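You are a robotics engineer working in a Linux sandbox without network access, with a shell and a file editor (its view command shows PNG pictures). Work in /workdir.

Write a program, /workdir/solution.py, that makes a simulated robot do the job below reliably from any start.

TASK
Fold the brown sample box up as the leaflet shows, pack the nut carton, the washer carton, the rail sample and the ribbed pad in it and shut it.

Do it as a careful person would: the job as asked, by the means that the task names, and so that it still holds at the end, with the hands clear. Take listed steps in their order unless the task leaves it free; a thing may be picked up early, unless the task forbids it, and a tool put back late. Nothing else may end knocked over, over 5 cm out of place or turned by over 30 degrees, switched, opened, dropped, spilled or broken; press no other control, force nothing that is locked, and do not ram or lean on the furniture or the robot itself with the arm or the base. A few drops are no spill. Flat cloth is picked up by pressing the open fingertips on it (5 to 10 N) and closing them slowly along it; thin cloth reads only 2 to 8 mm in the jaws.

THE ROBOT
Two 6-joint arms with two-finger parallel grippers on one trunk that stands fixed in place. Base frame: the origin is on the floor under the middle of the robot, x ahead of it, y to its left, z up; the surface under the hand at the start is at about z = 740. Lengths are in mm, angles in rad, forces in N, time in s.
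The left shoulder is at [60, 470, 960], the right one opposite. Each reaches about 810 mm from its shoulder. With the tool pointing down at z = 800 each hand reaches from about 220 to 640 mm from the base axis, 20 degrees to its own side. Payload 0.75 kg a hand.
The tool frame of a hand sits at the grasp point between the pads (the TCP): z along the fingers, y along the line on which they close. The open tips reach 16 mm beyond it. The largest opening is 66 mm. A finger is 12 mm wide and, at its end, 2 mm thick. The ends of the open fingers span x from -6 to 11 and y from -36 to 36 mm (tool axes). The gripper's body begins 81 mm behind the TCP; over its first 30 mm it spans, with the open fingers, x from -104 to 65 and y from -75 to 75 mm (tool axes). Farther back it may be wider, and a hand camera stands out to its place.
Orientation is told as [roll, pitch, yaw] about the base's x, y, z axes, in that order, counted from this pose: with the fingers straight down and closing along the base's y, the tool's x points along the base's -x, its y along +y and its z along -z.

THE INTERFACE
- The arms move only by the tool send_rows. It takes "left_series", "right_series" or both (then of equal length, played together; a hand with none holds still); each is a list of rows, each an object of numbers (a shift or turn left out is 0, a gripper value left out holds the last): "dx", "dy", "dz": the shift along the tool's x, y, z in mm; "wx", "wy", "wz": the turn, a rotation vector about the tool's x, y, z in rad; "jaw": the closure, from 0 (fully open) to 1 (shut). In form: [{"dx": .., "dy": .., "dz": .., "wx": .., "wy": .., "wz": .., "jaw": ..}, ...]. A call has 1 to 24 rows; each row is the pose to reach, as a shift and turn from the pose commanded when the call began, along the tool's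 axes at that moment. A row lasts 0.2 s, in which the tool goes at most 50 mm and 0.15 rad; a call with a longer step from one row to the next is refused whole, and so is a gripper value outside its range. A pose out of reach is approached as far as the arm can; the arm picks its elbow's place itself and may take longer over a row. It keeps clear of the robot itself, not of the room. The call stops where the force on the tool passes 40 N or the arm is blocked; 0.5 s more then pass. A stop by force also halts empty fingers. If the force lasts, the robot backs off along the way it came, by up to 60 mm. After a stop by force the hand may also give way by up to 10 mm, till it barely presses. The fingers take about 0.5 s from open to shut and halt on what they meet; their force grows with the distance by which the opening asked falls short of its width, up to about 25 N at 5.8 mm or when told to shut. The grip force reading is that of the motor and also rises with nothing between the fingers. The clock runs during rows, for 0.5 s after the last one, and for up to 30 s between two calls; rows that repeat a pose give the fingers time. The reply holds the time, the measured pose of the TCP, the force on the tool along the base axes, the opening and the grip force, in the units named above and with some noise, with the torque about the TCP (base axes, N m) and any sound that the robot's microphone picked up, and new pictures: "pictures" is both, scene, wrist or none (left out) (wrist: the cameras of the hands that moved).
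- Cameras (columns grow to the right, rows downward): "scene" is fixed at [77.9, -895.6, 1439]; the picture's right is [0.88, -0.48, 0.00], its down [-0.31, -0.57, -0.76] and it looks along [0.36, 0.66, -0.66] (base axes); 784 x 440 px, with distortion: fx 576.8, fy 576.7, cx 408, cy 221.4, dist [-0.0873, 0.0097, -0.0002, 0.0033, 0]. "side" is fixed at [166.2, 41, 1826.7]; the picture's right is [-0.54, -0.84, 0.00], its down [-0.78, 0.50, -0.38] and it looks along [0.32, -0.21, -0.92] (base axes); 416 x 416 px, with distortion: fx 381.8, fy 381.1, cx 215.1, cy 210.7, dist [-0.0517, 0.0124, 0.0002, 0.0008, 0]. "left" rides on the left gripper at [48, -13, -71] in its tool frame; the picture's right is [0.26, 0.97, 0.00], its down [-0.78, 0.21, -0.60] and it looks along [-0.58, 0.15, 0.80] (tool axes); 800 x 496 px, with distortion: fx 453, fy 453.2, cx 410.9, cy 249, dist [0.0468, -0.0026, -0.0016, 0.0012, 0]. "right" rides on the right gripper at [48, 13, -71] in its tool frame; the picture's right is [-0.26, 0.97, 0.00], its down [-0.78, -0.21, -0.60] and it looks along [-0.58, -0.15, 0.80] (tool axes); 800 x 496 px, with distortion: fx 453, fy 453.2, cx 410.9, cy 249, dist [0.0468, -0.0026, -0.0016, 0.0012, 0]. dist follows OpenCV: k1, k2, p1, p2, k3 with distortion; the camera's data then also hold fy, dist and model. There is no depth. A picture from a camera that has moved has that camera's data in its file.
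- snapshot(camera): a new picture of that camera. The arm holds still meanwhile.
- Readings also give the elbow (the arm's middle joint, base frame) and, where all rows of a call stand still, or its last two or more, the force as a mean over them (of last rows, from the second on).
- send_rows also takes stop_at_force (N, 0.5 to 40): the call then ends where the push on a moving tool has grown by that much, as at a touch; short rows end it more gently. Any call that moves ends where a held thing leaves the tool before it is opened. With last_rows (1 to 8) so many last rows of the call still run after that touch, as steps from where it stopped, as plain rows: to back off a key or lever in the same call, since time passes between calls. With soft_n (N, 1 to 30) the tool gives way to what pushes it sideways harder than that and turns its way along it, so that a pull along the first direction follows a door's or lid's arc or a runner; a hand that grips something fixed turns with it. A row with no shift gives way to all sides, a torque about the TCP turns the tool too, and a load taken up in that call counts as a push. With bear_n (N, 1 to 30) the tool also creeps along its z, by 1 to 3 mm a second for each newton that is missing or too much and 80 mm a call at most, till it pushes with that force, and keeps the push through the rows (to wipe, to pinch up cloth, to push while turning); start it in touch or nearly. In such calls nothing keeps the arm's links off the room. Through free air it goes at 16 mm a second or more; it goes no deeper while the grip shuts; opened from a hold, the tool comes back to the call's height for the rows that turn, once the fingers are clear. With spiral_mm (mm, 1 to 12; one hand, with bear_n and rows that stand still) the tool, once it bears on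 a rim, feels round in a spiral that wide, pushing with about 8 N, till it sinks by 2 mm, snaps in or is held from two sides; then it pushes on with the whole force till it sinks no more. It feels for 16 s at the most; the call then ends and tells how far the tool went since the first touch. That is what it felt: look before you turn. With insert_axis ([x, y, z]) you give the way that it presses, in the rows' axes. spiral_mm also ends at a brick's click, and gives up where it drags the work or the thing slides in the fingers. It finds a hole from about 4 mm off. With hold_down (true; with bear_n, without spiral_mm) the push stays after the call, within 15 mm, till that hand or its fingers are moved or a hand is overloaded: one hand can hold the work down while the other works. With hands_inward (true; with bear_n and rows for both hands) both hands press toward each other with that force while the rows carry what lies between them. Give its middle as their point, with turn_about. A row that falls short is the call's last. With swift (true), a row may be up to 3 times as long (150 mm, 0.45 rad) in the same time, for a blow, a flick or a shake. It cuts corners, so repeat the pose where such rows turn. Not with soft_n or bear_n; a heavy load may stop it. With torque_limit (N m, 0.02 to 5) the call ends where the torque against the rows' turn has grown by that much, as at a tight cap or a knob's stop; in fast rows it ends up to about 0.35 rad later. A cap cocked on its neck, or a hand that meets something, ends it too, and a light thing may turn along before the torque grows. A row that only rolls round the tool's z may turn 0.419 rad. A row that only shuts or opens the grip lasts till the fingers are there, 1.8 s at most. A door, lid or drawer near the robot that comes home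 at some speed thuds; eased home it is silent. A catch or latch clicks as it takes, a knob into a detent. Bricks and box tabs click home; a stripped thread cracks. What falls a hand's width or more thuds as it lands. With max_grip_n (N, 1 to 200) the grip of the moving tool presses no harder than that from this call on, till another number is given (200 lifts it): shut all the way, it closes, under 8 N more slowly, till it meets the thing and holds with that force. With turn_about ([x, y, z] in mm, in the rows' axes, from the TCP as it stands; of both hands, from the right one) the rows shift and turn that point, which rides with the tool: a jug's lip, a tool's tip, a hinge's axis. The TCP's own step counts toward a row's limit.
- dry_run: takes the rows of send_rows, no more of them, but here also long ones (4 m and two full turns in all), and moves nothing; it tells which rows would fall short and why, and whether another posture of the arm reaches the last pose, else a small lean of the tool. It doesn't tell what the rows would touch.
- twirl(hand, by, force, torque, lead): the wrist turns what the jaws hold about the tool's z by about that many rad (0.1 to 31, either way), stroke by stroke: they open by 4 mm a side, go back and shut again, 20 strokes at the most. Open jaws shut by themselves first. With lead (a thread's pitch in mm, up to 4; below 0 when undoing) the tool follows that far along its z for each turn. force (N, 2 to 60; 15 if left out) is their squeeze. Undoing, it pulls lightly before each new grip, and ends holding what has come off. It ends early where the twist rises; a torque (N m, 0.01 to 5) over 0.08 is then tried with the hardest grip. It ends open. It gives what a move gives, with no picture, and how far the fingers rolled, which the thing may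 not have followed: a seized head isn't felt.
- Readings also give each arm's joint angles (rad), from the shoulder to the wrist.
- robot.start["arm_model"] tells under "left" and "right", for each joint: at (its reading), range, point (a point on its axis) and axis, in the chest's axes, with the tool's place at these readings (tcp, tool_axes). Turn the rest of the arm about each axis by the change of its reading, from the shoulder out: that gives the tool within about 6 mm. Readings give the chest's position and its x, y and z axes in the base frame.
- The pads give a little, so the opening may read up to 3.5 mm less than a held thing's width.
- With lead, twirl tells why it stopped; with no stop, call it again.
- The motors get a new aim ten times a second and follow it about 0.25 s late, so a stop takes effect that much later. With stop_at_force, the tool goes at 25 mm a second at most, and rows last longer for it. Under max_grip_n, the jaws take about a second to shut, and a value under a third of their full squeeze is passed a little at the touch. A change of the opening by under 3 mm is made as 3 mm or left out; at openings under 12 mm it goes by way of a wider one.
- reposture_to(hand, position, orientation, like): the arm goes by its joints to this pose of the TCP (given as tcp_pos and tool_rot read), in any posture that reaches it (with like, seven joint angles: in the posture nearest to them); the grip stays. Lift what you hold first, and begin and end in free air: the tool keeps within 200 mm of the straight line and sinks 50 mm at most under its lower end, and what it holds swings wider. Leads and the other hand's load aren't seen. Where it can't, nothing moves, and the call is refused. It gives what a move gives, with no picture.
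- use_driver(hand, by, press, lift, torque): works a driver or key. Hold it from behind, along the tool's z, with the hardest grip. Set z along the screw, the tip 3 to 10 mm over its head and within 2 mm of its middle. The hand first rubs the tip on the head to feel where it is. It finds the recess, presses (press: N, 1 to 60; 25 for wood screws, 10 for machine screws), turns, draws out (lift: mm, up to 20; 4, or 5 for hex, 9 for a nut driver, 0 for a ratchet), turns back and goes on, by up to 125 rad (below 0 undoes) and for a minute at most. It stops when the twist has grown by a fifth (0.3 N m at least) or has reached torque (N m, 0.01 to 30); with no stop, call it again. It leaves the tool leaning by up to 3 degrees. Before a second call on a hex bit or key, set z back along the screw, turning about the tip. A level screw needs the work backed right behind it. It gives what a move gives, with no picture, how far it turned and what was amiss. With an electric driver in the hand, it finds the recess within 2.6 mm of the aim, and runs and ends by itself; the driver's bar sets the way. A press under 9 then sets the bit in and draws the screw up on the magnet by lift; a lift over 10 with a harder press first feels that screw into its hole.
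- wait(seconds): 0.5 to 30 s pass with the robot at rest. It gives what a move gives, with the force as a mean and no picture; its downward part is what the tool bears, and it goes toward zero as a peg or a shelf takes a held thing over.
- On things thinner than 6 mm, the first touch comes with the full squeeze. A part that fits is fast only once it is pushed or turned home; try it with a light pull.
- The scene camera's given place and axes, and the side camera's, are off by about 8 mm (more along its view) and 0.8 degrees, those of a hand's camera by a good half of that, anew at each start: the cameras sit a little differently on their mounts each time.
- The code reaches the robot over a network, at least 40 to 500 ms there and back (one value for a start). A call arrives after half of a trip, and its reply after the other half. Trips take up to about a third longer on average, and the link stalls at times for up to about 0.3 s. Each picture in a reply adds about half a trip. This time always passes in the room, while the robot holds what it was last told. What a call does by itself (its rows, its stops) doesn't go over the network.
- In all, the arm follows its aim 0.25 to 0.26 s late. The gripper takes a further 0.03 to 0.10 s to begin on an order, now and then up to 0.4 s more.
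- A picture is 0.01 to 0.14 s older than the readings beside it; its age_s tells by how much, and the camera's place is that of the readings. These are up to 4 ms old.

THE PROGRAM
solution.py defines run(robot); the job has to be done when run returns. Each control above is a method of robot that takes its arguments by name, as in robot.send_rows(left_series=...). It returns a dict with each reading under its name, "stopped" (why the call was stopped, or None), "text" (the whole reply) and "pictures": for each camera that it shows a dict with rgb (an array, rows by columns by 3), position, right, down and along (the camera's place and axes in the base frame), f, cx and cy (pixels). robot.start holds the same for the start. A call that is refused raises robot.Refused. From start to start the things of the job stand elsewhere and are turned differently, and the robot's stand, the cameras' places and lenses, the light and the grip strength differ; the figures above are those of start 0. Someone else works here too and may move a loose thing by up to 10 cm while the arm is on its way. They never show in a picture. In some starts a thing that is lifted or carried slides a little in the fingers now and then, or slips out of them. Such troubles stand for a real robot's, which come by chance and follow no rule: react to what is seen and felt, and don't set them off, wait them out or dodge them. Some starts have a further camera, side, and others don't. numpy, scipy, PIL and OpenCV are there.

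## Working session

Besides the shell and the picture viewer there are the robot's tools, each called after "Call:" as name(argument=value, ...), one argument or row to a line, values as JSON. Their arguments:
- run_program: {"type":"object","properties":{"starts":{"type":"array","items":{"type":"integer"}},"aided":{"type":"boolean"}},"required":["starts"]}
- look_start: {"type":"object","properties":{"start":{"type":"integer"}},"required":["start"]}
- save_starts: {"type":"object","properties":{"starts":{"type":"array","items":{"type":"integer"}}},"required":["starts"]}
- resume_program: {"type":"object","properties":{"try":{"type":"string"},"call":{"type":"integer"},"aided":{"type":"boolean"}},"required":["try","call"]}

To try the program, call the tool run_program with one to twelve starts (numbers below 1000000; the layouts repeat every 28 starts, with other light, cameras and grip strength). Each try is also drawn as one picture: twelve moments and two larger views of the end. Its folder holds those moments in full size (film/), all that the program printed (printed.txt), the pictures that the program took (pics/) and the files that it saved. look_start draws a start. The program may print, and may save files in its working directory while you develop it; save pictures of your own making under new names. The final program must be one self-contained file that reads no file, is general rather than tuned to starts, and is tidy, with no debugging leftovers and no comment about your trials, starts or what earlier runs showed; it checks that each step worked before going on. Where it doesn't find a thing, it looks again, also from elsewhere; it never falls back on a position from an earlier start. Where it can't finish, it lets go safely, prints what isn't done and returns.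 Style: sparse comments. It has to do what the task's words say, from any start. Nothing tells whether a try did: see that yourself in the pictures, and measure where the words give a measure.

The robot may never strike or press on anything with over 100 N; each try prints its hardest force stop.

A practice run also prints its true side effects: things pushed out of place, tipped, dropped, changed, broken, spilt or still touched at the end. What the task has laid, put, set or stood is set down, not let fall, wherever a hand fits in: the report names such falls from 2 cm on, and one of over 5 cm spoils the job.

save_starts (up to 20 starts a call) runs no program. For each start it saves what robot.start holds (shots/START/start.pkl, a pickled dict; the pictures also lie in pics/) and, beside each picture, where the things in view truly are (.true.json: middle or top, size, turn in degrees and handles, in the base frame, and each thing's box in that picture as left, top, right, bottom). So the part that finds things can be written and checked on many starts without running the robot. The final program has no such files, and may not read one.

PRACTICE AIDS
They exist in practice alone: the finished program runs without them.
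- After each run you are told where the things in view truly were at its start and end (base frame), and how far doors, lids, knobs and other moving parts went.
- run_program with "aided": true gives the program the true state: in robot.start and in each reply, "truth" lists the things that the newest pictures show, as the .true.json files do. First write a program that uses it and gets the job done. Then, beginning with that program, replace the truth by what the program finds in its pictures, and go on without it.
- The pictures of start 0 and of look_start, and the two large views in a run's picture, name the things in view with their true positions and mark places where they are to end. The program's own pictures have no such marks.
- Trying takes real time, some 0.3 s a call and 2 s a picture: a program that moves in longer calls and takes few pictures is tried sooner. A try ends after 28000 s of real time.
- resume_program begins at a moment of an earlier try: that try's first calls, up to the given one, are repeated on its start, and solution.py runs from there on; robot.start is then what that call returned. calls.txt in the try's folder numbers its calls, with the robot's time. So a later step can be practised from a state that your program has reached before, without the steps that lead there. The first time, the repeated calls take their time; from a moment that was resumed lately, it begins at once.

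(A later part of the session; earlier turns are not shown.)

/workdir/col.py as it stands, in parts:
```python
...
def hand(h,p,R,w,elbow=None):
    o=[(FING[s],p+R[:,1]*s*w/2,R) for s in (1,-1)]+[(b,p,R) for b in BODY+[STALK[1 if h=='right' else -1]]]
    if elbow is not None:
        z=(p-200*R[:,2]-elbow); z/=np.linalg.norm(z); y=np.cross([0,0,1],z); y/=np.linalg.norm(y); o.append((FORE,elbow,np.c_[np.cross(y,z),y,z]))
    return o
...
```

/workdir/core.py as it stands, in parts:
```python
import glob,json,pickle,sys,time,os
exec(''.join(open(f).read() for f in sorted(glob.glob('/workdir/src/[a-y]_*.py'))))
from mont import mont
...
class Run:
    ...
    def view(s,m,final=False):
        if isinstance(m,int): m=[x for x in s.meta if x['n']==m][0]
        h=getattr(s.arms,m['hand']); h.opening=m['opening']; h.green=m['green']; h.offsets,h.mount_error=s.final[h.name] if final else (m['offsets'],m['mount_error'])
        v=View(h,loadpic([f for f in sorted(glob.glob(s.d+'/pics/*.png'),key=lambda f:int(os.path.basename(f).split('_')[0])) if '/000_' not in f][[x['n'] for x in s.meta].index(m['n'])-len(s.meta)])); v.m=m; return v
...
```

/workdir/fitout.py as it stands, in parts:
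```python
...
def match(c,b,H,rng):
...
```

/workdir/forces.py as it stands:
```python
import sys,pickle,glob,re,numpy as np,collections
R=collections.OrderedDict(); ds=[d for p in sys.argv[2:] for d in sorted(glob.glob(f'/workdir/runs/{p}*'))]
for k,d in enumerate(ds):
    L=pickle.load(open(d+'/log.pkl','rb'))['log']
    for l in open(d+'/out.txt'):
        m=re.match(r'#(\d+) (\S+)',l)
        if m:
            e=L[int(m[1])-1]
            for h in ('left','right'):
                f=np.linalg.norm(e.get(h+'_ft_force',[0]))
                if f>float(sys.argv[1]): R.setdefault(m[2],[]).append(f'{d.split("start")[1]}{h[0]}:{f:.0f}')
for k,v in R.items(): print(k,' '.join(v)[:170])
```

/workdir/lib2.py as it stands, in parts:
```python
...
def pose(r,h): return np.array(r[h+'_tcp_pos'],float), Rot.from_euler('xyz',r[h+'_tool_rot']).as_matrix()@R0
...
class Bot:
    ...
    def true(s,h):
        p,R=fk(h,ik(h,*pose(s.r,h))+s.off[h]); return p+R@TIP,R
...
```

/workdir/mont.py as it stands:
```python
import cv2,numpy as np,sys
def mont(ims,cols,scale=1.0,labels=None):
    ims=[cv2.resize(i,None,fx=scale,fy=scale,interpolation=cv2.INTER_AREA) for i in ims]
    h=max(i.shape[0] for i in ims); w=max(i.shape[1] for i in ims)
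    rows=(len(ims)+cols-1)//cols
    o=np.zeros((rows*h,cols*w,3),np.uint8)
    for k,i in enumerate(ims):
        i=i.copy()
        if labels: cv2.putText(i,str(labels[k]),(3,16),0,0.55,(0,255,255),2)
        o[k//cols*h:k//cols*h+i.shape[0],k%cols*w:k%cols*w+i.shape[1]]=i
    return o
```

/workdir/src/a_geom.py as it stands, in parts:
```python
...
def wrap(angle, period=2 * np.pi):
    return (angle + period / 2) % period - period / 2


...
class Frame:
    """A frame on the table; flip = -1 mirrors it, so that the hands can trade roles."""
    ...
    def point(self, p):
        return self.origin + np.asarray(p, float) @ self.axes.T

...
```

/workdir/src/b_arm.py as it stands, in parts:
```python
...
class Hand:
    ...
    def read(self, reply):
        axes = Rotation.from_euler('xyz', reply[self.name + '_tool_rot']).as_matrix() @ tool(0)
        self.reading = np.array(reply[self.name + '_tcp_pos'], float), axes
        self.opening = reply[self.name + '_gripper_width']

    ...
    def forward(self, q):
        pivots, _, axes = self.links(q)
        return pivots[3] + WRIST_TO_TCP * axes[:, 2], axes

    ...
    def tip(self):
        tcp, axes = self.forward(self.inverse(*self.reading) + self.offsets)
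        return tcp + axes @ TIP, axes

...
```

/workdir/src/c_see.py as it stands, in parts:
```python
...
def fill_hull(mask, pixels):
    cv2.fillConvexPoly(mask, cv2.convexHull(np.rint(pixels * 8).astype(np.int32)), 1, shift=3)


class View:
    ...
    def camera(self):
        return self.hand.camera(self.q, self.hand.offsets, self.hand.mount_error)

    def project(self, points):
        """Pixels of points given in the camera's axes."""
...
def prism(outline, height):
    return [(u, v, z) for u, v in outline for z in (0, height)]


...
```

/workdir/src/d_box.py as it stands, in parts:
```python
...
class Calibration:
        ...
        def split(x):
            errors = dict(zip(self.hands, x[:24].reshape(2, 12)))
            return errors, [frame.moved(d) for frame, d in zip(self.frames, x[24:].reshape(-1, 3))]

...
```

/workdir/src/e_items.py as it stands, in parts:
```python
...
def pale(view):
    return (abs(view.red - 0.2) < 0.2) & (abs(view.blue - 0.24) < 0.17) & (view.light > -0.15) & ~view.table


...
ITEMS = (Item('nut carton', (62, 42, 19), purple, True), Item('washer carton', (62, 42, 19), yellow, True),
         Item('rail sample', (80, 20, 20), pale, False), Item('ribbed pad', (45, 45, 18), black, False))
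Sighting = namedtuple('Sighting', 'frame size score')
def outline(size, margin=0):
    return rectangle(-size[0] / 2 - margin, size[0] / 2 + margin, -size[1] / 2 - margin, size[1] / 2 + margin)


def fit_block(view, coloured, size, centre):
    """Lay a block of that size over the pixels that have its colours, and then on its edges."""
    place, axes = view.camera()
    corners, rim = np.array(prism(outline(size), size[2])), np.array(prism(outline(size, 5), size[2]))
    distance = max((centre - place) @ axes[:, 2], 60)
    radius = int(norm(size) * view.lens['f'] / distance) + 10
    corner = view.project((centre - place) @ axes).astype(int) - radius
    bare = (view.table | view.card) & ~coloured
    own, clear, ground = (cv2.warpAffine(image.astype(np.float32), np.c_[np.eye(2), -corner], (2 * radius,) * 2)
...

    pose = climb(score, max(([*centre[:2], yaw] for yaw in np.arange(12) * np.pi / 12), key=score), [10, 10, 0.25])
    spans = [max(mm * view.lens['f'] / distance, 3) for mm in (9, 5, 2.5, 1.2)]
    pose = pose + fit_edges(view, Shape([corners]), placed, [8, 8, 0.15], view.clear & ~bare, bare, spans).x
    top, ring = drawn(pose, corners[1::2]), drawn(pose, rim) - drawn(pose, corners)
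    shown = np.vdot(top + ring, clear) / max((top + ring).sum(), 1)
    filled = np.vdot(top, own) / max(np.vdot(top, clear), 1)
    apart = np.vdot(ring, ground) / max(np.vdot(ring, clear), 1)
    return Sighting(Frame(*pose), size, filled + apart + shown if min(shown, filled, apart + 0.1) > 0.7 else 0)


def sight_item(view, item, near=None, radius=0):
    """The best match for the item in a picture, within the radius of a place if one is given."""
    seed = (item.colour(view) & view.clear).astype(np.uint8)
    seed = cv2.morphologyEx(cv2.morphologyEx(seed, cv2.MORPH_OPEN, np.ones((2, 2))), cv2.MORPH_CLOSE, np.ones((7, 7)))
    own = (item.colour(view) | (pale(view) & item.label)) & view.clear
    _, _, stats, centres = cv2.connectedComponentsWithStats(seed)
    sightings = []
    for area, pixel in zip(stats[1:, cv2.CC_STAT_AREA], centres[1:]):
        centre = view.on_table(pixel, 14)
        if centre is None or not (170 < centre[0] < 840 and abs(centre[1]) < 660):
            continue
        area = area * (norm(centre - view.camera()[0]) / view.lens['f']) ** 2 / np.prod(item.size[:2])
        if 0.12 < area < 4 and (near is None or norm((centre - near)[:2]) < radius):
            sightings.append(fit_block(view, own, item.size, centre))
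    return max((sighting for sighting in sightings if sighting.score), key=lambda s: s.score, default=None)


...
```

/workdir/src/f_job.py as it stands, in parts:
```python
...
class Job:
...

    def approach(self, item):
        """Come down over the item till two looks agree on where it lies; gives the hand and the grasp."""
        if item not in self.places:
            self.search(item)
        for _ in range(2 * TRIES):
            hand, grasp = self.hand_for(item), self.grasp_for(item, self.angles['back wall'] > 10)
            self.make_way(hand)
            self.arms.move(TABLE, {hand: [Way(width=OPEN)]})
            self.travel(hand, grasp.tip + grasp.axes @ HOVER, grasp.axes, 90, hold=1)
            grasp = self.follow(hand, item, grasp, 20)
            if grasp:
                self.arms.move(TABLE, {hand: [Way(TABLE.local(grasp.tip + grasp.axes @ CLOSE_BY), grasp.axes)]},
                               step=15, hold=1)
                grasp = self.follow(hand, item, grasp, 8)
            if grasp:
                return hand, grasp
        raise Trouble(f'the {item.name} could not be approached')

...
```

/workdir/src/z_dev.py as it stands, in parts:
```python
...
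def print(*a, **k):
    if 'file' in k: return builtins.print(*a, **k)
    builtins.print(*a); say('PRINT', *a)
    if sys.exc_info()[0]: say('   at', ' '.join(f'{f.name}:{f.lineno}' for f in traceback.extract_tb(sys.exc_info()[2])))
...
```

View /workdir/v/m2.png

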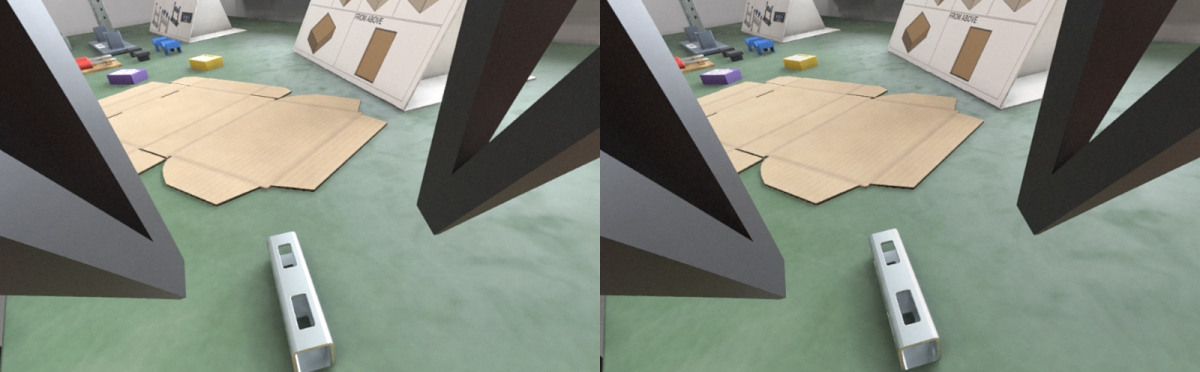

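```bash
cd /workdir; cat > t12.py <<'E'
from core import *
ims=[]
for a in sys.argv[1:]:
    pre,n=a.split(':'); r=Run(pre); v=r.view(int(n),True); o=np.asarray(v.lens['rgb'])[...,::-1].copy(); im=o.copy()
    o[v.table]=(0,140,0); o[v.card]=(0,120,220); o[pale(v)]=(255,255,255)
    b=np.clip((v.blue+.1)*600,0,255).astype(np.uint8); rr=np.clip((v.red+.1)*600,0,255).astype(np.uint8)
    ims.append(np.hstack([cv2.resize(x[::-1,::-1],(400,248)) for x in (im,o,cv2.cvtColor(b,8),cv2.cvtColor(rr,8))]))
    print(v.hand.green)
cv2.imwrite('v/m.png',np.vstack(ims))
E
python3 t12.py 051_start6:37 051_start6:23 051_start11:64 051_start11:80
```

```text
[-0.19 -0.15  5.  ]
[-0.21 -0.19  4.91]
[-0.15 -0.31  4.53]
[-0.15 -0.32  4.5 ]
```

View /workdir/v/m.png

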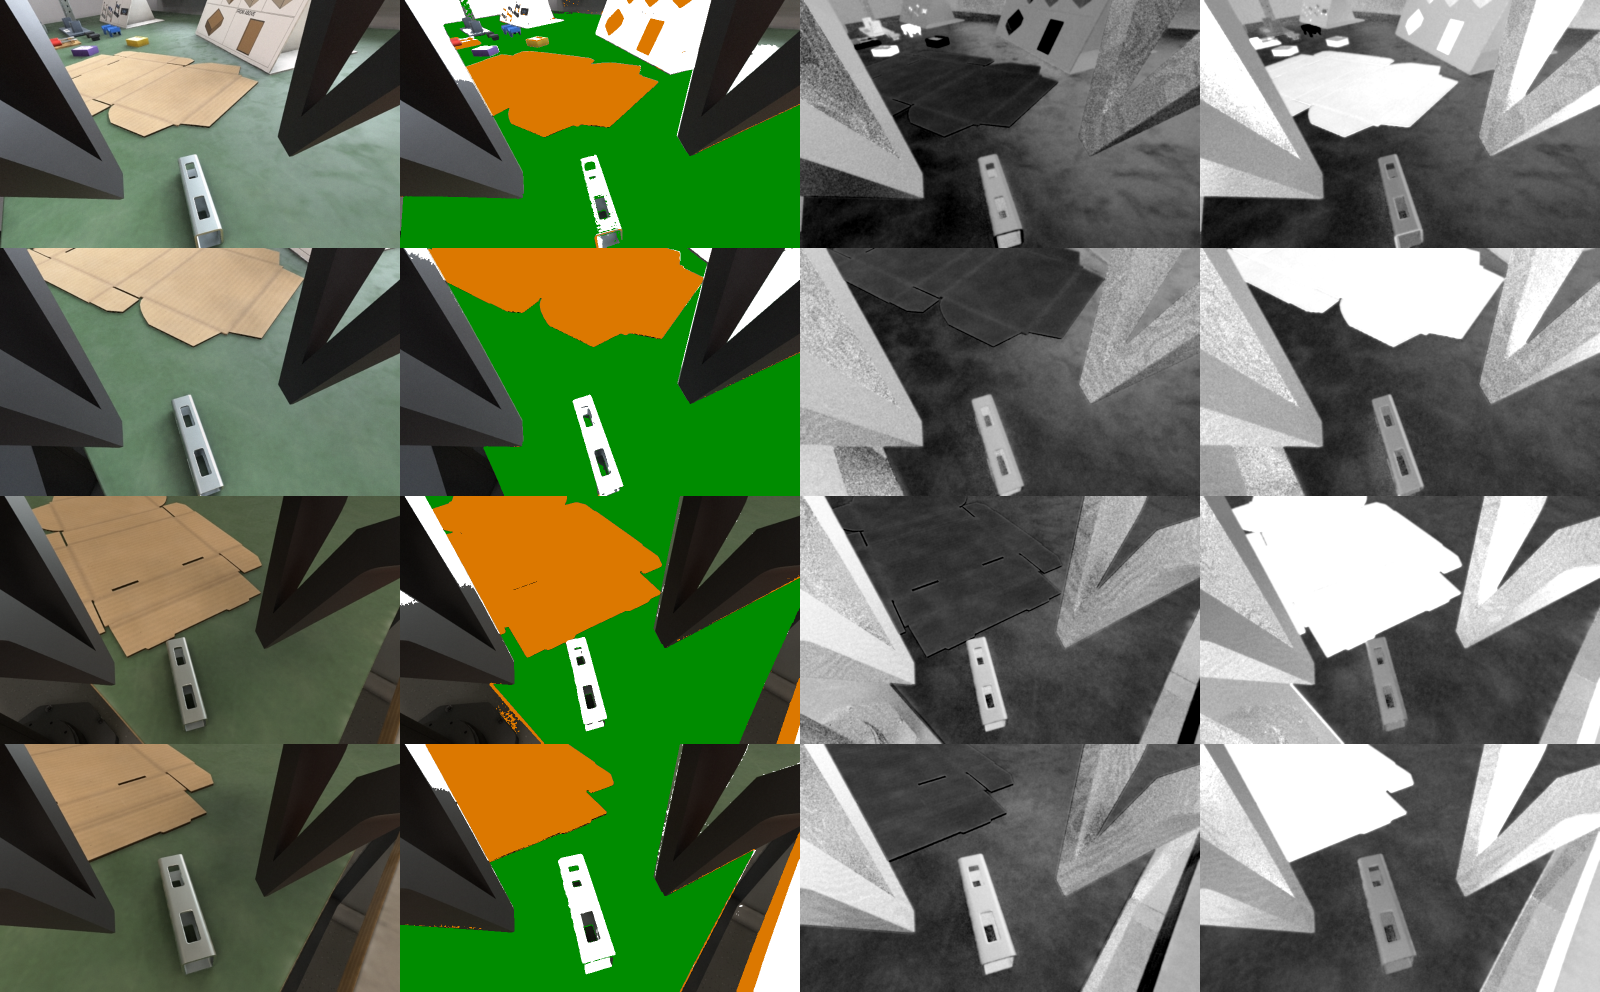

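```bash
cd /workdir; cat > t13.py <<'E'
import re
src=''.join(open(f).read() for f in sorted(__import__('glob').glob('/workdir/src/[a-y]_*.py')))
import core
from core import *
fb=src[src.index('def fit_block'):src.index('def sight_item')].replace("    return Sighting(","    TERMS.append((round(float(filled),2),round(float(apart),2),round(float(shown),2)))\n    return Sighting(")
core.TERMS=[]; exec(fb,vars(core))
for pre in sys.argv[1:]:
    r=Run(pre)
    for m in r.meta:
        if m['by'].split(':')[0] not in ('approach','follow','search','look','pack'): continue
        v=r.view(m); tip=v.hand.forward(v.q)[0]
        it=min(ITEMS,key=lambda i:norm(np.array(m['things'].get(i.name,{'centre':[0,0]})['centre'][:2])-tip[:2]-60*v.hand.forward(v.q)[1][:2,2])); T=m['things'][it.name]
        if m['by'].startswith('look') : continue
        core.TERMS.clear(); s=sight_item(v,it,np.array([*T['centre'][:2],740.]),60)
        print(pre[:3],m['n'],it.name[:4],m['by'][:6],s and (s.frame.pose[:2]-T['centre'][:2]).round(),s and round(wrap(np.degrees(s.frame.pose[2])-T['yaw'],90 if it.size[0]==45 else 180)),core.TERMS)
E
python3 t13.py 051_start6 051_start11 049 047 | grep -v "nut \|wash" | head -50
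```

```text
051 23 rail follow [-7. -3.] -3 [(0.79, 1.0, 0.94)]
051 25 rail follow [-7. -3.] -3 [(0.77, 0.98, 0.99)]
051 37 rail follow None None [(0.68, 1.0, 0.91)]
051 39 rail search [-8. -2.] -1 [(0.89, 1.0, 1.0)]
051 42 rail follow None None [(0.66, 0.99, 0.95)]
051 44 rail search [-8. -2.] -1 [(0.9, 1.0, 1.0)]
051 47 rail follow None None [(0.67, 1.0, 0.91)]
051 49 rail search [-8. -1.] -1 [(0.88, 1.0, 1.0)]
051 52 rail follow None None [(0.66, 0.99, 0.97)]
051 54 rail search [-8. -2.] -1 [(0.9, 1.0, 1.0)]
051 57 rail follow None None [(0.67, 1.0, 0.96)]
051 59 rail search [-8. -2.] -1 [(0.87, 1.0, 1.0)]
051 62 rail follow None None [(0.65, 1.0, 0.96)]
051 64 rail search [-8. -2.] -1 [(0.89, 1.0, 1.0)]
051 67 rail follow None None [(0.68, 1.0, 0.95)]
051 69 rail search [-8. -1.] -1 [(0.9, 1.0, 1.0)]
051 72 rail follow None None [(0.66, 0.99, 0.98)]
051 74 rail search [-8. -2.] -1 [(0.9, 1.0, 1.0)]
051 64 rail follow [4. 4.] -1 [(0.85, 0.99, 1.0)]
051 66 rail follow [4. 4.] -1 [(0.8, 0.98, 1.0)]
051 78 rail follow [5. 3.] -1 [(0.87, 1.0, 1.0)]
051 80 rail follow [4. 3.] -1 [(0.86, 0.99, 1.0)]
051 84 ribb follow [3. 5.] 0 [(0.86, 0.99, 1.0)]
051 86 ribb follow [1. 3.] -1 [(0.84, 0.96, 1.0)]
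051 98 ribb follow [3. 3.] 0 [(0.9, 1.0, 1.0)]
051 100 ribb follow [3. 3.] -1 [(0.89, 1.0, 1.0)]
049 295 rail approa [9. 9.] -1 [(0.79, 0.99, 0.96)]
049 297 rail approa [9. 9.] -2 [(0.8, 0.98, 0.96)]
049 310 ribb approa [ 8. 11.] 1 [(0.89, 1.0, 1.0)]
049 312 ribb approa [ 8. 11.] 1 [(0.88, 1.0, 1.0)]
```

```bash
cd /workdir; cat > t14.py <<'E'
from core import *
for a in sys.argv[1:]:
    pre,n=a.split(':'); r=Run(pre); v=r.view(int(n),True); T=v.m['things']['rail sample']; c,ax=v.camera()
    s=sight_item(v,ITEMS[2],np.array([*T['centre'][:2],740.]),60)
    f=s.frame if s else Frame(T['centre'][0]-8,T['centre'][1]-2,np.radians(T['yaw']))
    m=np.zeros(v.size,np.uint8); fill_hull(m,v.project((f.point(prism(outline((76,16,20)),20)[1::2])-c)@ax)); m=(m>0)&(v.light>-0.1)
    big=np.zeros(v.size,np.uint8); fill_hull(big,v.project((f.point(prism(outline((100,40,20)),20))-c)@ax)); t=v.table&(big==0)
    P=lambda x,q:np.percentile(x,q).round(2)
    print(a,v.hand.green,'rail r',P(v.red[m],[10,50,90]),'b',P(v.blue[m],[10,50,90]),'l',P(v.light[m],[10,50,90]),'| table r',P(v.red[t],[50,90,98]),'b',P(v.blue[t],[50,90,98]),'l',P(v.light[t],[50,90,98]))
E
python3 t14.py 051_start6:37 051_start6:23 051_start6:39 051_start11:64 051_start11:80 049:295 049:297
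```

```text
051_start6:37 [-0.19 -0.15  5.  ] rail r [0.1  0.12 0.13] b [0.15 0.17 0.18] l [0.01 0.33 0.42] | table r [0.01 0.07 0.09] b [0.02 0.08 0.11] l [0.01 0.13 0.24]
051_start6:23 [-0.21 -0.19  4.91] rail r [0.14 0.15 0.19] b [0.19 0.21 0.21] l [0.19 0.33 0.47] | table r [0.   0.04 0.08] b [0.   0.07 0.1 ] l [0.   0.04 0.08]
051_start6:39 [-0.2  -0.18  4.93] rail r [0.15 0.18 0.2 ] b [0.18 0.19 0.2 ] l [0.11 0.52 0.56] | table r [0.   0.06 0.08] b [0.   0.09 0.11] l [0.   0.08 0.18]
051_start11:64 [-0.15 -0.31  4.53] rail r [0.13 0.15 0.16] b [0.21 0.24 0.26] l [0.14 0.34 0.45] | table r [0.   0.03 0.06] b [0.   0.03 0.05] l [0.01 0.07 0.13]
051_start11:80 [-0.15 -0.32  4.5 ] rail r [0.13 0.14 0.16] b [0.22 0.26 0.28] l [0.2  0.43 0.58] | table r [0.   0.03 0.05] b [0.01 0.06 0.08] l [0.01 0.13 0.16]
049:295 [-0.15 -0.35  4.69] rail r [0.11 0.12 0.15] b [0.22 0.24 0.25] l [0.22 0.54 0.65] | table r [0.   0.02 0.04] b [0.   0.03 0.04] l [0.   0.08 0.12]
049:297 [-0.15 -0.35  4.66] rail r [0.1  0.11 0.14] b [0.2  0.24 0.26] l [0.2  0.57 0.75] | table r [0.   0.02 0.04] b [0.   0.03 0.05] l [0.   0.11 0.15]
```

```bash
cd /workdir; for s in 11 21; do echo == $s; awk '/STEP 4/{f=1} /STEP 5/{f=0} f' runs/051_start$s/out.txt | cut -c1-190 | head -62; done
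```

```text
== 11
STEP 4 roll the front wall over 234
#235 rise:875 t=467.6 l [469. 125. 220.] lag [-3.3 -0.3  4.2] w65.7
#236 rise:875 t=470.8 r [408. -63.  92.] lag [-4.5  1.2 -3.8] w19.6
#237 hold_floor:1293 t=472.8 r [ -20. -160.  210.] lag [-2.1  2.3 -3.9] w66.0 | l [ 20. 240. 212.] lag [-4.   0.4  1.8] w65.7
#238 hold:1240 t=475.9 l [ 0. 22. 12.] lag [-3.8 -3.9 -1.2] w20.2
      truth box [409, -38, 741] -4/0
#239 hold:1241 t=478.7 l [ 0. 22.  5.] lag [-4.9 -3.7 -2. ] w20.0
#240 look:942 t=480.1 r [  -0. -210.  150.] lag [-2.1  0.9 -5.2] w66.0
LOOK 241 [411.4 -37.6] -4.2 
      truth box [408, -38, 741] -4/0
#242 lift:1250 t=484.2 r [  -0. -182.   10.] lag [-3.8  1.1 -6.7] w66.0
#243 lift:1251 t=485.8 r [   0. -180.    0.] lag [-2.6 -0.2  0.9] w66.0
   STOP stopped in row 5 (right hand): the force on the tool passed its limit at 40 N (the readings are from
#244 lift:1252 t=487.4 r [  -4. -178.    1.] lag [0. 0. 0.] w66.0 | l [-4. 16.  3.] lag [0. 0. 0.] w20.4
PRINT roll the front wall over: stopped in row 5 (right hand): the force on the tool passed its limit at 40 N (the readings are from after the stop); the commanded pose is now the measured o
   at attempt:1493 fold_front:1385 lift:1252 move:870 wrapper:1559 move:276
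      truth box [409, -38, 741] -4/0
#246 let_go:1485 t=489.2 l [408. -21.   3.] lag [ 0.4 -0.4  0.2] w20.4
      truth box [408, -38, 742] -4/0
#247 rise:875 t=491.3 l [408. -21. 132.] lag [-0.5  0.9  1. ] w20.2
#248 let_go:1485 t=492.1 r [ 395. -215.    1.] lag [-0.2 -0.   0.1] w65.9
#249 rise:875 t=494.3 r [ 399. -183.  131.] lag [-1.9 -1.3 -2. ] w66.0
#250 rise:875 t=495.3 l [408. -21. 135.] lag [-0.1  0.1  2.3] w20.2
#251 rise:875 t=496.3 r [ 399. -183.  131.] lag [-1.1 -1.2 -0.7] w66.0
#252 hold_floor:1293 t=499.7 r [ -20. -160.  210.] lag [-1.9 -2.9 -1. ] w66.0 | l [ 20. 240. 212.] lag [1.5 1.5 0.4] w66.0
#253 hold:1240 t=502.6 l [-0. 22. 12.] lag [-2.4 -0.   2.8] w19.8
      truth box [409, -38, 741] -4/0
#254 hold:1241 t=505.4 l [-0. 22.  5.] lag [-1.6 -0.5 -2.1] w19.9
#255 look:942 t=506.8 r [  -0. -210.  150.] lag [ 0.3 -2.  -2.7] w66.0
LOOK 256 [411.9 -37.7] -4.2 inner wall=0/0?
#257 lift:1250 t=511.3 r [  -0. -182.   10.] lag [ 0.7 -2.7 -0.8] w66.0
#258 lift:1251 t=512.9 r [  -0. -180.    0.] lag [ 0.5 -3.1  0.5] w66.0
#259 lift:1252 t=514.7 r [  -0. -176.    0.] lag [ 0.3 -0.2  0.9] w66.0 | l [-0. 22.  5.] lag [-1.6 -0.7 -2.3] w19.9
      truth inner wall=15, wall top=18, front wall=3
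#260 lift:1253 t=520.1 r [   0. -162.   36.] lag [ 0.2 -5.8 -4.1] w66.0
      truth inner wall=-0, wall top=4, front wall=-0
#261 lift:1254 t=521.6 r [   0. -183.   31.] lag [-0.2 -1.8  0.9] w66.0 | l [-0. 22.  5.] lag [-1.5 -0.9 -2.2] w19.9
#262 rise:875 t=522.8 r [ 401. -188.   70.] lag [-2.3 -3.6 -2.2] w66.0
#263 look:942 t=526.4 r [  -0. -210.  150.] lag [-1.5 -2.1 -0.1] w66.0
LOOK 264 [412. -38.] -4.1 inner wall=5/-0?
#265 lift:1250 t=530.8 r [   0. -182.   10.] lag [ 1.2 -0.1  1.4] w66.0
#266 lift:1251 t=532.3 r [   0. -180.    0.] lag [ 1.2 -1.6  0.7] w66.0
#267 lift:1252 t=533.9 r [   0. -176.    0.] lag [-0.5  1.   1. ] w66.0 | l [-1. 22.  5.] lag [-1.5 -0.7 -2.2] w19.8
      truth inner wall=12, wall top=28, front wall=13
#268 lift:1253 t=539.3 r [   0. -162.   36.] lag [-9.7 11.5 -0.2] w66.0
      truth inner wall=1, wall top=10, front wall=0
#269 lift:1254 t=541.1 r [   0. -183.   31.] lag [ 0.1  0.  -0.1] w66.0 | l [-1. 22.  5.] lag [-1.6 -0.9 -2.1] w19.8
#270 rise:875 t=542.2 r [ 401. -188.   70.] lag [-0.7 -1.1 -0.2] w66.0
#271 look:942 t=545.8 r [   0. -210.  150.] lag [-0.3 -1.7 -0.1] w66.0
LOOK 272 [411.7 -37.8] -4.2 wall top=0/10 inner wall=13/1?
      truth box [410, -39, 741] -4/0
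#274 fold_front:1390 t=552.9 l [-0. 35.  5.] lag [ 1.   0.3 -2.2] w19.6
#275 raise_front:1341 t=556.6 r [  -0. -183.   30.] lag [-0.7 -2.4  0.7] w66.0
#276 raise_front:1342 t=559.2 r [  -0. -163.    4.] lag [-0.5 -5.9 -1.9] w65.7
      truth inner wall=5, wall top=18, front wall=80, right front ear=88
#277 raise_front:1344 t=564.0 r [ -0. -78.  74.] lag [-0.7 -2.  -1.9] w66.0 | l [-0. 35.  5.] lag [ 0.9  0.4 -2.2] w19.6
      truth inner wall=9, wall top=41, front wall=91, left front ear=113, right front ear=100, right side=83
#278 raise_front:1346 t=566.4 r [  0. -61.  67.] lag [-9.7 -0.3 -4.6] w65.9 | l [-0. 35.  5.] lag [ 1.   0.5 -2.3] w19.5
      truth box [412, -36, 741] -3/0, inner wall=24, wall top=60, left front ear=115
#279 raise_front:1347 t=568.6 r [  0. -53.  49.] lag [-5.8 -2.2  5.9] w64.9 | l [-0. 35.  5.] lag [ 2.7  3.3 -2.3] w19.8
   STOP stopped in row 7 (right hand): the force on the tool passed its limit at 40 N (the readings are from
      truth box [413, -36, 741] -3/0, inner wall=22, wall top=65, left front ear=106, right side=85
== 21
STEP 4 roll the front wall over 158
#159 rise:875 t=409.1 l [477. 117. 220.] lag [-1.7 -0.4 -0.4] w66.0
      truth box [415, -41, 742] -7/0
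#160 rise:875 t=412.6 r [406. -67.  92.] lag [ 0.3 -1.1 -1.8] w19.5
#161 hold_floor:1293 t=414.9 r [ -20. -160.  210.] lag [ 1.8 -1.1 -1.3] w65.7 | l [ 20. 240. 212.] lag [-0.5 -0.5 -1. ] w66.0
#162 hold:1240 t=418.2 l [-0. 22. 12.] lag [-3.4 -0.9 -1.7] w20.1
      truth box [415, -41, 741] -7/0
#163 hold:1241 t=421.3 l [-0. 22.  5.] lag [-2.7 -1.1 -2.9] w20.1
#164 look:942 t=423.0 r [  -0. -210.  150.] lag [-0.2 -3.   1.2] w65.7
LOOK 165 [411.5 -43.8] -7.5 
#166 lift:1250 t=428.0 r [  -0. -182.   10.] lag [ 2.5 -0.1  0.7] w65.7
#167 lift:1251 t=429.9 r [   0. -180.    0.] lag [ 2.4 -0.4 -0.3] w65.7
#168 lift:1252 t=431.8 r [   0. -176.    0.] lag [-1.3  0.1 -0.3] w66.0 | l [-2. 21.  5.] lag [-2.6 -1.1 -2.9] w20.1
      truth inner wall=16, wall top=26
#169 lift:1253 t=437.5 r [   0. -162.   36.] lag [-0.6 -2.  -2.6] w66.0
      truth inner wall=2, wall top=9
#170 lift:1254 t=439.4 r [   0. -183.   31.] lag [ 0.2 -1.5  0.2] w65.7 | l [-2. 21.  5.] lag [-2.6 -0.9 -2.8] w20.1
#171 rise:875 t=441.0 r [ 392. -193.   70.] lag [-0.9 -3.6 -1.2] w65.7
#172 look:942 t=445.0 r [  -0. -210.  150.] lag [ 0.3 -0.3  0.2] w65.7
LOOK 173 [411.5 -43.4] -7.4 wall top=0/9 inner wall=12/2?
#175 fold_front:1390 t=453.1 l [ 0. 35.  5.] lag [-1.3 -2.3 -2.5] w19.8
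#176 raise_front:1341 t=457.2 r [   0. -183.   30.] lag [ 0.8 -0.9  0.4] w65.7
#177 raise_front:1342 t=459.9 r [   0. -163.    4.] lag [ 0.2 -1.7 -1.9] w65.7
      truth inner wall=7, wall top=17, front wall=80, right front ear=88
#178 raise_front:1344 t=464.9 r [  0. -78.  74.] lag [ 0.3 -1.3 -0.5] w66.0 | l [ 0. 35.  5.] lag [-1.4 -2.2 -2.5] w19.8
      truth inner wall=10, wall top=37, front wall=91, left front ear=111, right front ear=100
#179 raise_front:1346 t=467.6 r [  0. -61.  67.] lag [-7.3 -0.1 -4.3] w65.7 | l [ 0. 35.  5.] lag [-1.4 -2.2 -2.6] w19.8
      truth box [416, -39, 741] -7/0, inner wall=33, wall top=58
#180 raise_front:1347 t=470.1 r [  0. -53.  49.] lag [-3.6 -0.8  3.6] w64.7 | l [ 0. 35.  5.] lag [ 0.  -0.7 -2.9] w20.1
      truth box [417, -39, 741] -7/0, inner wall=42, wall top=62, left front ear=103, right side=86
#181 raise_front:1348 t=472.4 r [  0. -52.  40.] lag [-1.7 -0.3  9.8] w64.7
      truth box [417, -39, 741] -6/0, inner wall=32, wall top=98, left front ear=92, right front ear=90, right side=90
      truth inner wall=19, wall top=58, front wall=48, right front ear=85, right side=84
#183 raise_front:1352 t=483.0 r [   0. -122.   33.] lag [ 0.3 -0.7  1.1] w65.7
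      truth front wall=83, right front ear=88
#184 roll_front:1358 t=486.3 r [ -0. -80.  42.] lag [-1.5  0.2 -1.1] w66.0 | l [ 0. 35.  5.] lag [-0.1 -0.7 -2.7] w20.1
      truth wall top=55
#185 roll_front:1362 t=488.0 r [  0. -79.  39.] lag [-0.2 -0.3  0.7] w45.9
      truth wall top=74, inner wall=25, right front ear=91, right side=86
#186 roll_front:1362 t=489.9 r [  0. -79.  30.] lag [ 0.1 -1.1 -0.3] w45.5
      truth wall top=92, inner wall=35, front wall=87, right side=90
#187 roll_front:1362 t=491.5 r [  0. -79.  21.] lag [0.2 1.4 0.9] w36.6
      truth inner wall=54
#188 roll_front:1362 t=493.1 r [  0. -79.  14.] lag [1.  1.7 3.1] w31.0
   STOP stopped in row 2 (right hand): the held thing left the tool; the commanded pose is now the measured 
      truth inner wall=64, wall top=96, left front ear=90
#190 roll_front:1363 t=495.9 r [  0. -78.  11.] lag [0.5 1.1 3.4] w22.4
      truth inner wall=99, front wall=89, wall top=73
#191 roll_front:1365 t=498.6 r [  0. -72.  12.] lag [0.6 3.3 4.1] w13.2 | l [ 0. 35.  5.] lag [-0.2 -0.5 -2.6] w19.5
      truth box [417, -38, 741] -6/0, inner wall=109, wall top=71
      truth box [417, -38, 741] -7/0, inner wall=111, wall top=69
#193 roll_front:1371 t=506.6 r [  0. -73.  15.] lag [0.  3.3 1. ] w9.6
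      truth box [415, -39, 741] -7/0, inner wall=102, wall top=78
#194 roll_front:1372 t=508.7 r [  0. -73.  12.] lag [-1.2  1.9  3.5] w8.2
   ! heard: click, click
      truth inner wall=101, wall top=80
#195 roll_front:1371 t=510.7 r [  0. -73.  15.] lag [-1.3  1.7  0.9] w8.9
      truth box [415, -38, 741] -7/0
#196 roll_front:1372 t=512.8 r [  0. -73.  12.] lag [-1.6  2.1  3.9] w8.2
#197 roll_front:1373 t=514.9 r [  0. -73.  12.] lag [0.5 0.7 3.7] w30.4
#198 rise:875 t=517.0 r [ 402. -116.   95.] lag [-0.2 -0.5  1.2] w30.4
#199 look:942 t=521.0 r [ -20. -160.  210.] lag [-0.2  0.5  0.7] w66.0
```

```bash
cd /workdir; for d in 051_start6 047_start3 046_start3; do echo == $d; grep -A400 -m1 "raise_front" runs/$d/out.txt | awk '/LOOK/{print; exit} {print}' | sed 's/ | l .*//; s/ t=[0-9.]*//' | cut -c1-130 | tail -n +4; done; ls runs | grep -v "^04[5-9]\|^05" | tr '\n' ' '; grep -l "click" runs/*/out.txt | tr '\n' ' '
```

```text
== 051_start6
#205 raise_front:1344 l [  0. -78.  74.] lag [-1.8 -0.5  0.1] w66.0 | r [-0. 35.  5.] lag [ 0.2 -0.3 -1.8] w20.2
      truth inner wall=19, wall top=34, front wall=91, right front ear=107, left front ear=99, left side=84
#206 raise_front:1346 l [ -0. -61.  67.] lag [-8.5  2.3 -2.9] w65.4 | r [-0. 35.  5.] lag [ 0.5 -0.3 -1.7] w20.2
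      truth inner wall=36, wall top=59
#207 raise_front:1347 l [ -0. -53.  49.] lag [-5.9  2.7  2. ] w64.6 | r [-0. 35.  5.] lag [ 0.5  0.  -1.7] w20.2
      truth wall top=97, front wall=88, right front ear=90, left front ear=90, left side=90
#208 raise_front:1348 l [  0. -52.  40.] lag [-6.  -2.7 -3. ] w64.7
      truth box [409, 45, 741] -170/0, right side=90
      truth inner wall=18, wall top=56, front wall=48, left front ear=84, right side=89, left side=85
#210 raise_front:1352 l [   0. -122.   33.] lag [-1.5  1.4  0.3] w65.8
      truth front wall=86, left front ear=90
#211 roll_front:1358 l [ -0. -80.  42.] lag [-2.4  0.9 -0.1] w66.0 | r [-0. 35.  5.] lag [ 0.5 -0.  -1.6] w20.2
#212 roll_front:1362 l [  0. -79.  39.] lag [-0.6  0.4 -0.3] w46.2
      truth wall top=74, inner wall=23, front wall=88, left front ear=93
#213 roll_front:1362 l [  0. -79.  30.] lag [-0.3  0.  -0.9] w43.1
      truth wall top=94, inner wall=30, front wall=90, left side=90
#214 roll_front:1362 l [  0. -79.  21.] lag [-0.8  1.8 -0.3] w38.3
   STOP stopped in row 3 (left hand): the held thing left the tool; the commanded pose is now the measured o
      truth inner wall=46, wall top=98, left front ear=92, right side=90
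#216 roll_front:1362 l [  0. -79.  14.] lag [0.8 1.9 3.1] w29.5
   STOP stopped in row 2 (left hand): the held thing left the tool; the commanded pose is now the measured o
      truth inner wall=58
#218 roll_front:1363 l [  0. -78.  11.] lag [1.  0.9 5.1] w22.9
      truth inner wall=64, wall top=96, left front ear=90
#219 roll_front:1365 l [ -0. -72.  12.] lag [0.7 5.3 4.3] w20.5 | r [-0. 35.  5.] lag [ 0.5  0.1 -1.3] w19.7
      truth box [408, 45, 742] -170/0, inner wall=68, wall top=92
      truth box [408, 45, 741] -170/0, inner wall=101, wall top=72
#221 roll_front:1371 l [ -0. -73.  15.] lag [0.  2.6 2.5] w12.5
      truth left side=88
#222 roll_front:1372 l [ -0. -73.  12.] lag [0.  2.4 5.5] w12.0
      truth inner wall=110, wall top=70
#223 roll_front:1371 l [ -0. -73.  15.] lag [0.2 0.7 2.4] w8.9
#224 roll_front:1372 l [ -0. -73.  12.] lag [0.5 1.  5.4] w8.3
      truth box [408, 44, 741] -170/0, wall top=67
#225 roll_front:1371 l [ -0. -73.  15.] lag [0.2 2.8 1.9] w12.1
      truth box [408, 45, 741] -170/0, wall top=70
#226 roll_front:1372 l [ -0. -73.  12.] lag [-0.7  1.   4.8] w9.0
#227 roll_front:1373 l [ -0. -73.  12.] lag [-0.7  0.3  1.2] w30.4
      truth inner wall=108
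#228 rise:875 l [398. 111.  95.] lag [-0.8 -0.3  0.8] w30.4
#229 look:942 l [ -20. -160.  210.] lag [ 0.3 -1.2  1.4] w66.0
LOOK 230 [410.   38.9] 9.4 front wall=89/90? wall top=80/70 inner wall=99/108
== 047_start3
      truth inner wall=6, wall top=15, front wall=83, right front ear=88
#147 raise_front:1251 r [  0. -78.  74.] lag [ 0.  -0.2 -1.4] w65.9
      truth inner wall=10, wall top=40, front wall=91, left front ear=110, right front ear=100, right side=83
#148 raise_front:1253 r [ -0. -61.  67.] lag [-5.8  1.  -3.6] w65.7
      truth box [401, -53, 741] -7/0, inner wall=34, wall top=59
#149 raise_front:1254 r [ -0. -53.  49.] lag [-2.7  0.8  3.5] w64.8
      truth inner wall=38, wall top=92, left front ear=93, right front ear=93, right side=90
#150 raise_front:1255 r [  0. -52.  40.] lag [-2.7 -2.6 -1.2] w65.2
      truth inner wall=34, wall top=97
      truth inner wall=25, wall top=55, front wall=48, left front ear=90, right front ear=84, right side=85
#152 raise_front:1259 r [   0. -122.   33.] lag [-1.6  1.6 -1.5] w65.9
      truth front wall=86, right front ear=90
#153 roll_front:1265 r [ -0. -80.  42.] lag [-1.7  1.  -0.9] w65.9
      truth wall top=54
#154 roll_front:1269 r [ -0. -79.  39.] lag [ 0.4  1.  -0.7] w46.5
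      truth wall top=68, inner wall=31
#155 roll_front:1269 r [ -0. -79.  30.] lag [ 0.5 -0.8 -0.7] w43.5
      truth wall top=90, inner wall=38, front wall=90, right front ear=92, right side=89
#156 roll_front:1269 r [ -0. -79.  21.] lag [ 0.4  0.1 -0.7] w36.3
      truth inner wall=49, wall top=97
#157 roll_front:1269 r [ -0. -79.  14.] lag [0.6 1.5 1.1] w30.6
   STOP stopped in row 2 (right hand): the held thing left the tool; the commanded pose is now the measured 
      truth inner wall=60, right front ear=90
#159 roll_front:1270 r [  0. -78.  11.] lag [0.9 0.3 2.6] w23.8
      truth inner wall=106, wall top=74
#160 roll_front:1272 r [ -0. -72.  12.] lag [ 0.9 -1.2  4.1] w8.2
      truth inner wall=108, wall top=72
#162 roll_front:1278 r [ -0. -73.  15.] lag [0.8 0.7 1. ] w9.7
   ! heard: click, click
      truth box [401, -54, 741] -8/0, inner wall=100, wall top=80
#163 roll_front:1279 r [ -0. -73.  12.] lag [ 0.2 -0.4  4. ] w8.4
#164 roll_front:1280 r [ -0. -73.  12.] lag [-0.1 -1.   4.1] w30.2
#165 rise:852 r [ 396. -118.   95.] lag [ 0.3 -0.9  0.1] w30.2
#166 look:919 r [ -20. -160.  210.] lag [-0.3 -0.8 -0.2] w65.9
LOOK 167 [404.6 -44.5] -6.6 front wall=88/90?
== 046_start3
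003_start0 004_start22 004_start24 005_start24 006_start24 007_start24 008_start24 009_start24 010_start24 011_start24 012_start24 013_start24 014_start24 015_start24 016_start24 017_start24 018_start24 019_start24 020_start24 021_start24 022_start24 023_start24 024_start24 025_start24 026_start24 027_start24 028_start24 029_start24 030_start24 031_start24 032_start24 033_start24 034_start24 035_start24 036_start24 037_start24 038_start24 039_start24 040_start24 041_start24 042_start24 044_start23 044_start29 runs/035_start24/out.txt runs/036_start24/out.txt runs/037_start24/out.txt runs/038_start24/out.txt runs/039_start24/out.txt runs/040_start24/out.txt runs/041_start24/out.txt runs/042_start24/out.txt runs/047_start3/out.txt runs/051_start21/out.txt 
```

```bash
cd /workdir; cat > t15.py <<'E'
import pickle,glob,sys,numpy as np
for pre in sys.argv[1:]:
  for d in sorted(glob.glob('runs/'+pre+'*')):
    try: L=pickle.load(open(d+'/log.pkl','rb'))
    except Exception as e: print(d,'nolog'); continue
    L=L['log'] if isinstance(L,dict) else L; out=[]; k=0
    for n,e in enumerate(L):
        t=e.get('truth') if isinstance(e,dict) else None
        if not t: continue
        A={x['name'][17:]:x.get('now') for x in (t['things'] if isinstance(t,dict) else t)}
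        if A.get('inner wall') and A['inner wall']>55 and k<11:
            w,a,b=A['front wall'],A['wall top'],A['inner wall']; r=np.radians
            v=-76.6-48*np.cos(r(w))-6.9*np.cos(r(w+a))-47.6*np.cos(r(w+a+b)); z=1.4+48*np.sin(r(w))+6.9*np.sin(r(w+a))+47.6*np.sin(r(w+a+b)); k+=1
            out.append(f"{w:.0f}/{a:.0f}/{b:.0f}:{v:.1f},{z:.1f}{' CLICK' if 'click' in e['text'] else ''}")
    print(d[5:],' '.join(out))
E
python3 t15.py 034 035 036 037 038 047 051; python3 - <<'E'
import json,glob
t=json.load(open(glob.glob('/workdir/shots/3/pics/*scene.true.json')[0]))
t=t['things'] if isinstance(t,dict) else t
for x in t:
    if 'brown' in x['name'] and ('wall' in x['name'] or x['name']=='brown sample box'): print(x)
E
```

```text
034_start24 90/97/60:-51.0,4.7 90/98/60:-51.7,4.7 89/96/63:-52.8,4.7
035_start24 90/98/58:-50.2,4.8 90/98/58:-50.3,4.7 89/89/73:-55.3,4.7 89/79/89:-59.8,4.5 89/78/90:-60.3,4.5 90/71/110:-70.2,4.1 90/80/100:-70.1,3.0 CLICK 90/80/99:-69.0,3.0 90/80/99:-69.0,3.0 90/80/99:-69.0,3.0
036_start24 90/98/58:-50.4,4.7 90/98/58:-50.5,4.7 89/90/72:-54.9,4.7 89/85/80:-57.2,4.6 89/84/81:-57.6,4.6 90/69/110:-69.8,4.3 90/80/100:-70.2,3.0 CLICK 90/80/99:-69.0,3.1 90/80/99:-69.0,3.1 90/80/99:-69.1,3.0 90/80/99:-69.1,3.0
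037_start24 90/98/58:-50.3,4.8 90/98/58:-50.4,4.7 89/88/76:-55.9,4.7 89/73/98:-63.2,4.5 89/72/100:-63.8,4.5 90/69/111:-69.9,4.3 90/80/101:-70.2,3.1 90/80/101:-70.2,3.0 CLICK 90/80/101:-70.2,3.0 90/80/101:-70.2,3.0 90/80/101:-70.2,3.0
038_start24 90/98/58:-50.3,4.8 90/98/58:-50.4,4.7 89/88/76:-55.9,4.7 89/73/98:-63.2,4.5 89/72/100:-63.8,4.5 90/69/111:-69.9,4.3 90/80/101:-70.2,3.1 90/80/101:-70.2,3.0 CLICK 90/80/101:-70.2,3.0 90/80/101:-70.2,3.0 90/80/101:-70.2,3.0
047_start3 90/98/60:-51.3,4.7 90/98/60:-51.2,4.7 90/74/106:-70.2,3.7 90/74/106:-70.2,3.7 90/72/108:-70.2,3.9 90/80/100:-70.2,2.9 CLICK 90/80/99:-69.0,3.1 90/80/99:-69.0,3.1 90/80/99:-69.0,3.1 90/80/99:-69.0,3.1 90/80/99:-69.0,3.1
051_start11 
051_start20 
051_start21 89/96/64:-53.0,4.7 89/96/64:-53.0,4.7 89/73/99:-63.4,4.5 90/71/109:-70.2,4.1 90/69/111:-70.1,4.3 90/78/102:-70.2,3.3 90/80/101:-70.2,3.0 CLICK 90/80/101:-70.2,3.1 90/79/100:-69.0,3.1 90/79/100:-69.0,3.1 90/79/100:-69.0,3.1
051_start6 90/98/58:-50.3,4.8 90/98/58:-50.4,4.7 89/96/64:-53.0,4.7 89/92/68:-54.0,4.7 89/72/101:-64.1,4.5 89/72/102:-64.5,4.4 90/70/110:-70.2,4.1 90/70/110:-70.2,4.2 90/67/109:-67.0,4.6 90/70/109:-69.0,4.2 90/70/108:-68.6,4.2
{'name': 'brown sample box', 'centre': [390.0, -62.0, 741.0], 'size': [193.0, 153.0, 3.0], 'yaw': 6.0, 'tilt': 0, 'foot_top_z': [740.0, 743.0], 'box': [333, 226, 443, 300]}
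{'name': 'brown sample box wall top', 'centre': [403.0, -189.0, 741.0], 'moves': 'turns', 'axis': [-0.99, -0.11, 0.0], 'pivot': [403.0, -186.0, 741.0], 'now': -0.0, 'shut_open': [90.0, 0.0], 'box': [362, 290, 452, 322]}
{'name': 'brown sample box inner wall', 'centre': [406.0, -216.0, 741.0], 'handles': [[408.0, -232.0, 741.0]], 'moves': 'turns', 'axis': [-0.99, -0.11, 0.0], 'pivot': [404.0, -192.0, 741.0], 'now': 0.0, 'shut_open': [90.0, 0.0], 'box': [363, 292, 462, 341]}
{'name': 'brown sample box front wall', 'centre': [400.0, -162.0, 741.0], 'moves': 'turns', 'axis': [-0.99, -0.11, 0.0], 'pivot': [398.0, -138.0, 741.0], 'now': -0.0, 'shut_open': [90.0, 0.0], 'box': [353, 273, 453, 320]}
```

```bash
cd /workdir; python3 forces.py 27 051 047 049; python3 - <<'E'
import pickle,glob,numpy as np,re
for d in ('051_start11','051_start20','051_start6','051_start21'):
    L=pickle.load(open(f'/workdir/runs/{d}/log.pkl','rb'))['log']
    for l in open(f'/workdir/runs/{d}/out.txt'):
        m=re.match(r'#(\d+) lift:125[0123]',l)
        if m:
            e=L[int(m[1])-1]; h='left' if l.split()[3]=='l' else 'right'
            print(d[4:],l.split()[1][-1],np.round(e[h+'_ft_force']).astype(int).tolist(),'S' if e['stopped'] else '',end=' | ' if l.split()[1][-1]!='3' else '\n')
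E
```

```text
lift:1252 11l:28 11r:32 11r:27 20l:30 20r:30 20l:33 20l:30 20r:27 20l:30 20r:27 21r:28 6l:29 6l:28 6r:28
hold:1241 11r:30 20l:31 6r:28
look:942 11r:31 11r:32 11r:30 20l:31 20l:30 20l:28 20l:27 20l:28 20l:29
push_ear:1313 11r:32 11r:31 20l:28
push_ear:1314 11r:33 11r:31 20l:27
push_ear:1316 11r:32 11r:31
push_ear:1318 11r:32 11r:31
push_ear:1319 11r:32 11r:31 20l:27
push_ear:1320 11r:32 11r:30 20l:27
rise:875 11r:31 20l:29 20l:28 20l:28 20l:28 21l:27 21r:28 21r:28 21r:27
lift:1251 11r:33 20l:27 20l:27 20l:27
raise_front:1347 11r:36 21r:31
roll_front:1362 11r:29 11r:38 20r:35 20r:32 6r:30 6r:27 6r:28
drag:1205 20l:28
lift:1250 20l:30 20l:28 20l:29
lift:1253 20l:29 20l:33 20l:31 20l:27 20l:32 6r:27
lift:1254 20l:29 20l:28 20l:29 20l:27 20l:28 20l:28
bend:1263 20l:29
bend:1264 20l:29
bend:1265 20l:28 21r:31
bend:1269 20l:29 20l:28
fold_front:1390 20l:29
raise_front:1341 20l:30
raise_front:1342 20l:31
raise_front:1348 21r:32
raise_front:1344 6r:28
raise_front:1346 6r:27
roll_front:1358 6r:28
look:919 3l:28 3r:27
lift:1159 3l:29 3l:31
lift:1161 3l:27
rise:852 3l:28
bend:1172 3r:28
push_ear:1221 3r:27
push_ear:1223 3r:27
raise_lid:1330 3r:27
start11 0 [-11, -8, 3]  | start11 1 [6, 2, 10]  | start11 2 [30, 8, -5]  | start11 3 [18, 6, 4] 
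start11 0 [0, 2, 3]  | start11 1 [-7, -10, 16]  | start11 2 [-20, 1, 12]  | start11 3 [-3, -5, 3] S
start11 0 [2, 1, 4]  | start11 1 [-2, -5, 14]  | start11 2 [-21, -10, 14]  | start11 3 [-5, 0, -4] 
start11 0 [-1, -1, 3]  | start11 1 [-14, -13, 27]  | start11 2 [1, 2, 2] S | start11 0 [0, 0, 3]  | start11 1 [-6, -5, 12]  | start11 2 [-7, -22, 9]  | start11 3 [0, -15, -3] 
start11 0 [2, 1, 4]  | start11 1 [-2, -4, 10]  | start11 2 [-7, -21, 6]  | start11 3 [1, -6, -5] 
start20 0 [2, 1, 4]  | start20 1 [-4, -2, 13]  | start20 2 [28, 7, -6]  | start20 3 [20, 8, 3] 
start20 0 [1, 2, 4]  | start20 1 [-9, -15, 19]  | start20 2 [-21, -4, 14]  | start20 3 [-15, -4, 5] 
start20 0 [1, 1, 4]  | start20 1 [-6, -5, 9]  | start20 2 [-4, -18, 12]  | start20 3 [-1, -16, -3] 
start20 0 [1, 2, 3]  | start20 1 [-11, -8, 13]  | start20 2 [-8, -19, 12]  | start20 3 [-2, -16, -4] 
start20 0 [3, 0, 4]  | start20 1 [-12, -7, 13]  | start20 2 [-10, -21, 13]  | start20 3 [-2, -15, -2] 
start20 0 [2, 1, 4]  | start20 1 [-5, -5, 11]  | start20 2 [-8, -22, 14]  | start20 3 [0, -6, -3] 
start6 0 [-1, 0, 3]  | start6 1 [-10, 7, 8]  | start6 2 [28, -4, -6]  | start6 3 [18, -5, 3] 
start6 0 [1, -1, 4]  | start6 1 [-6, 9, 9]  | start6 2 [-19, 1, 8]  | start6 3 [-6, 1, 2] 
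start6 0 [1, -1, 2]  | start6 1 [-4, 4, 9]  | start6 2 [-10, 24, 10]  | start6 3 [-4, 15, -1] 
start21 0 [2, 2, 4]  | start21 1 [-12, -7, 8]  | start21 2 [12, -3, -3]  | start21 3 [19, 7, 3] 
start21 0 [0, 2, 3]  | start21 1 [-8, -16, 16]  | start21 2 [-21, -6, 17]  | start21 3 [-14, -4, 5] 
start21 0 [2, 2, 4]  | start21 1 [-3, -2, 4]  | start21 2 [-3, -15, 8]  | start21 3 [-2, -13, -1] 
```

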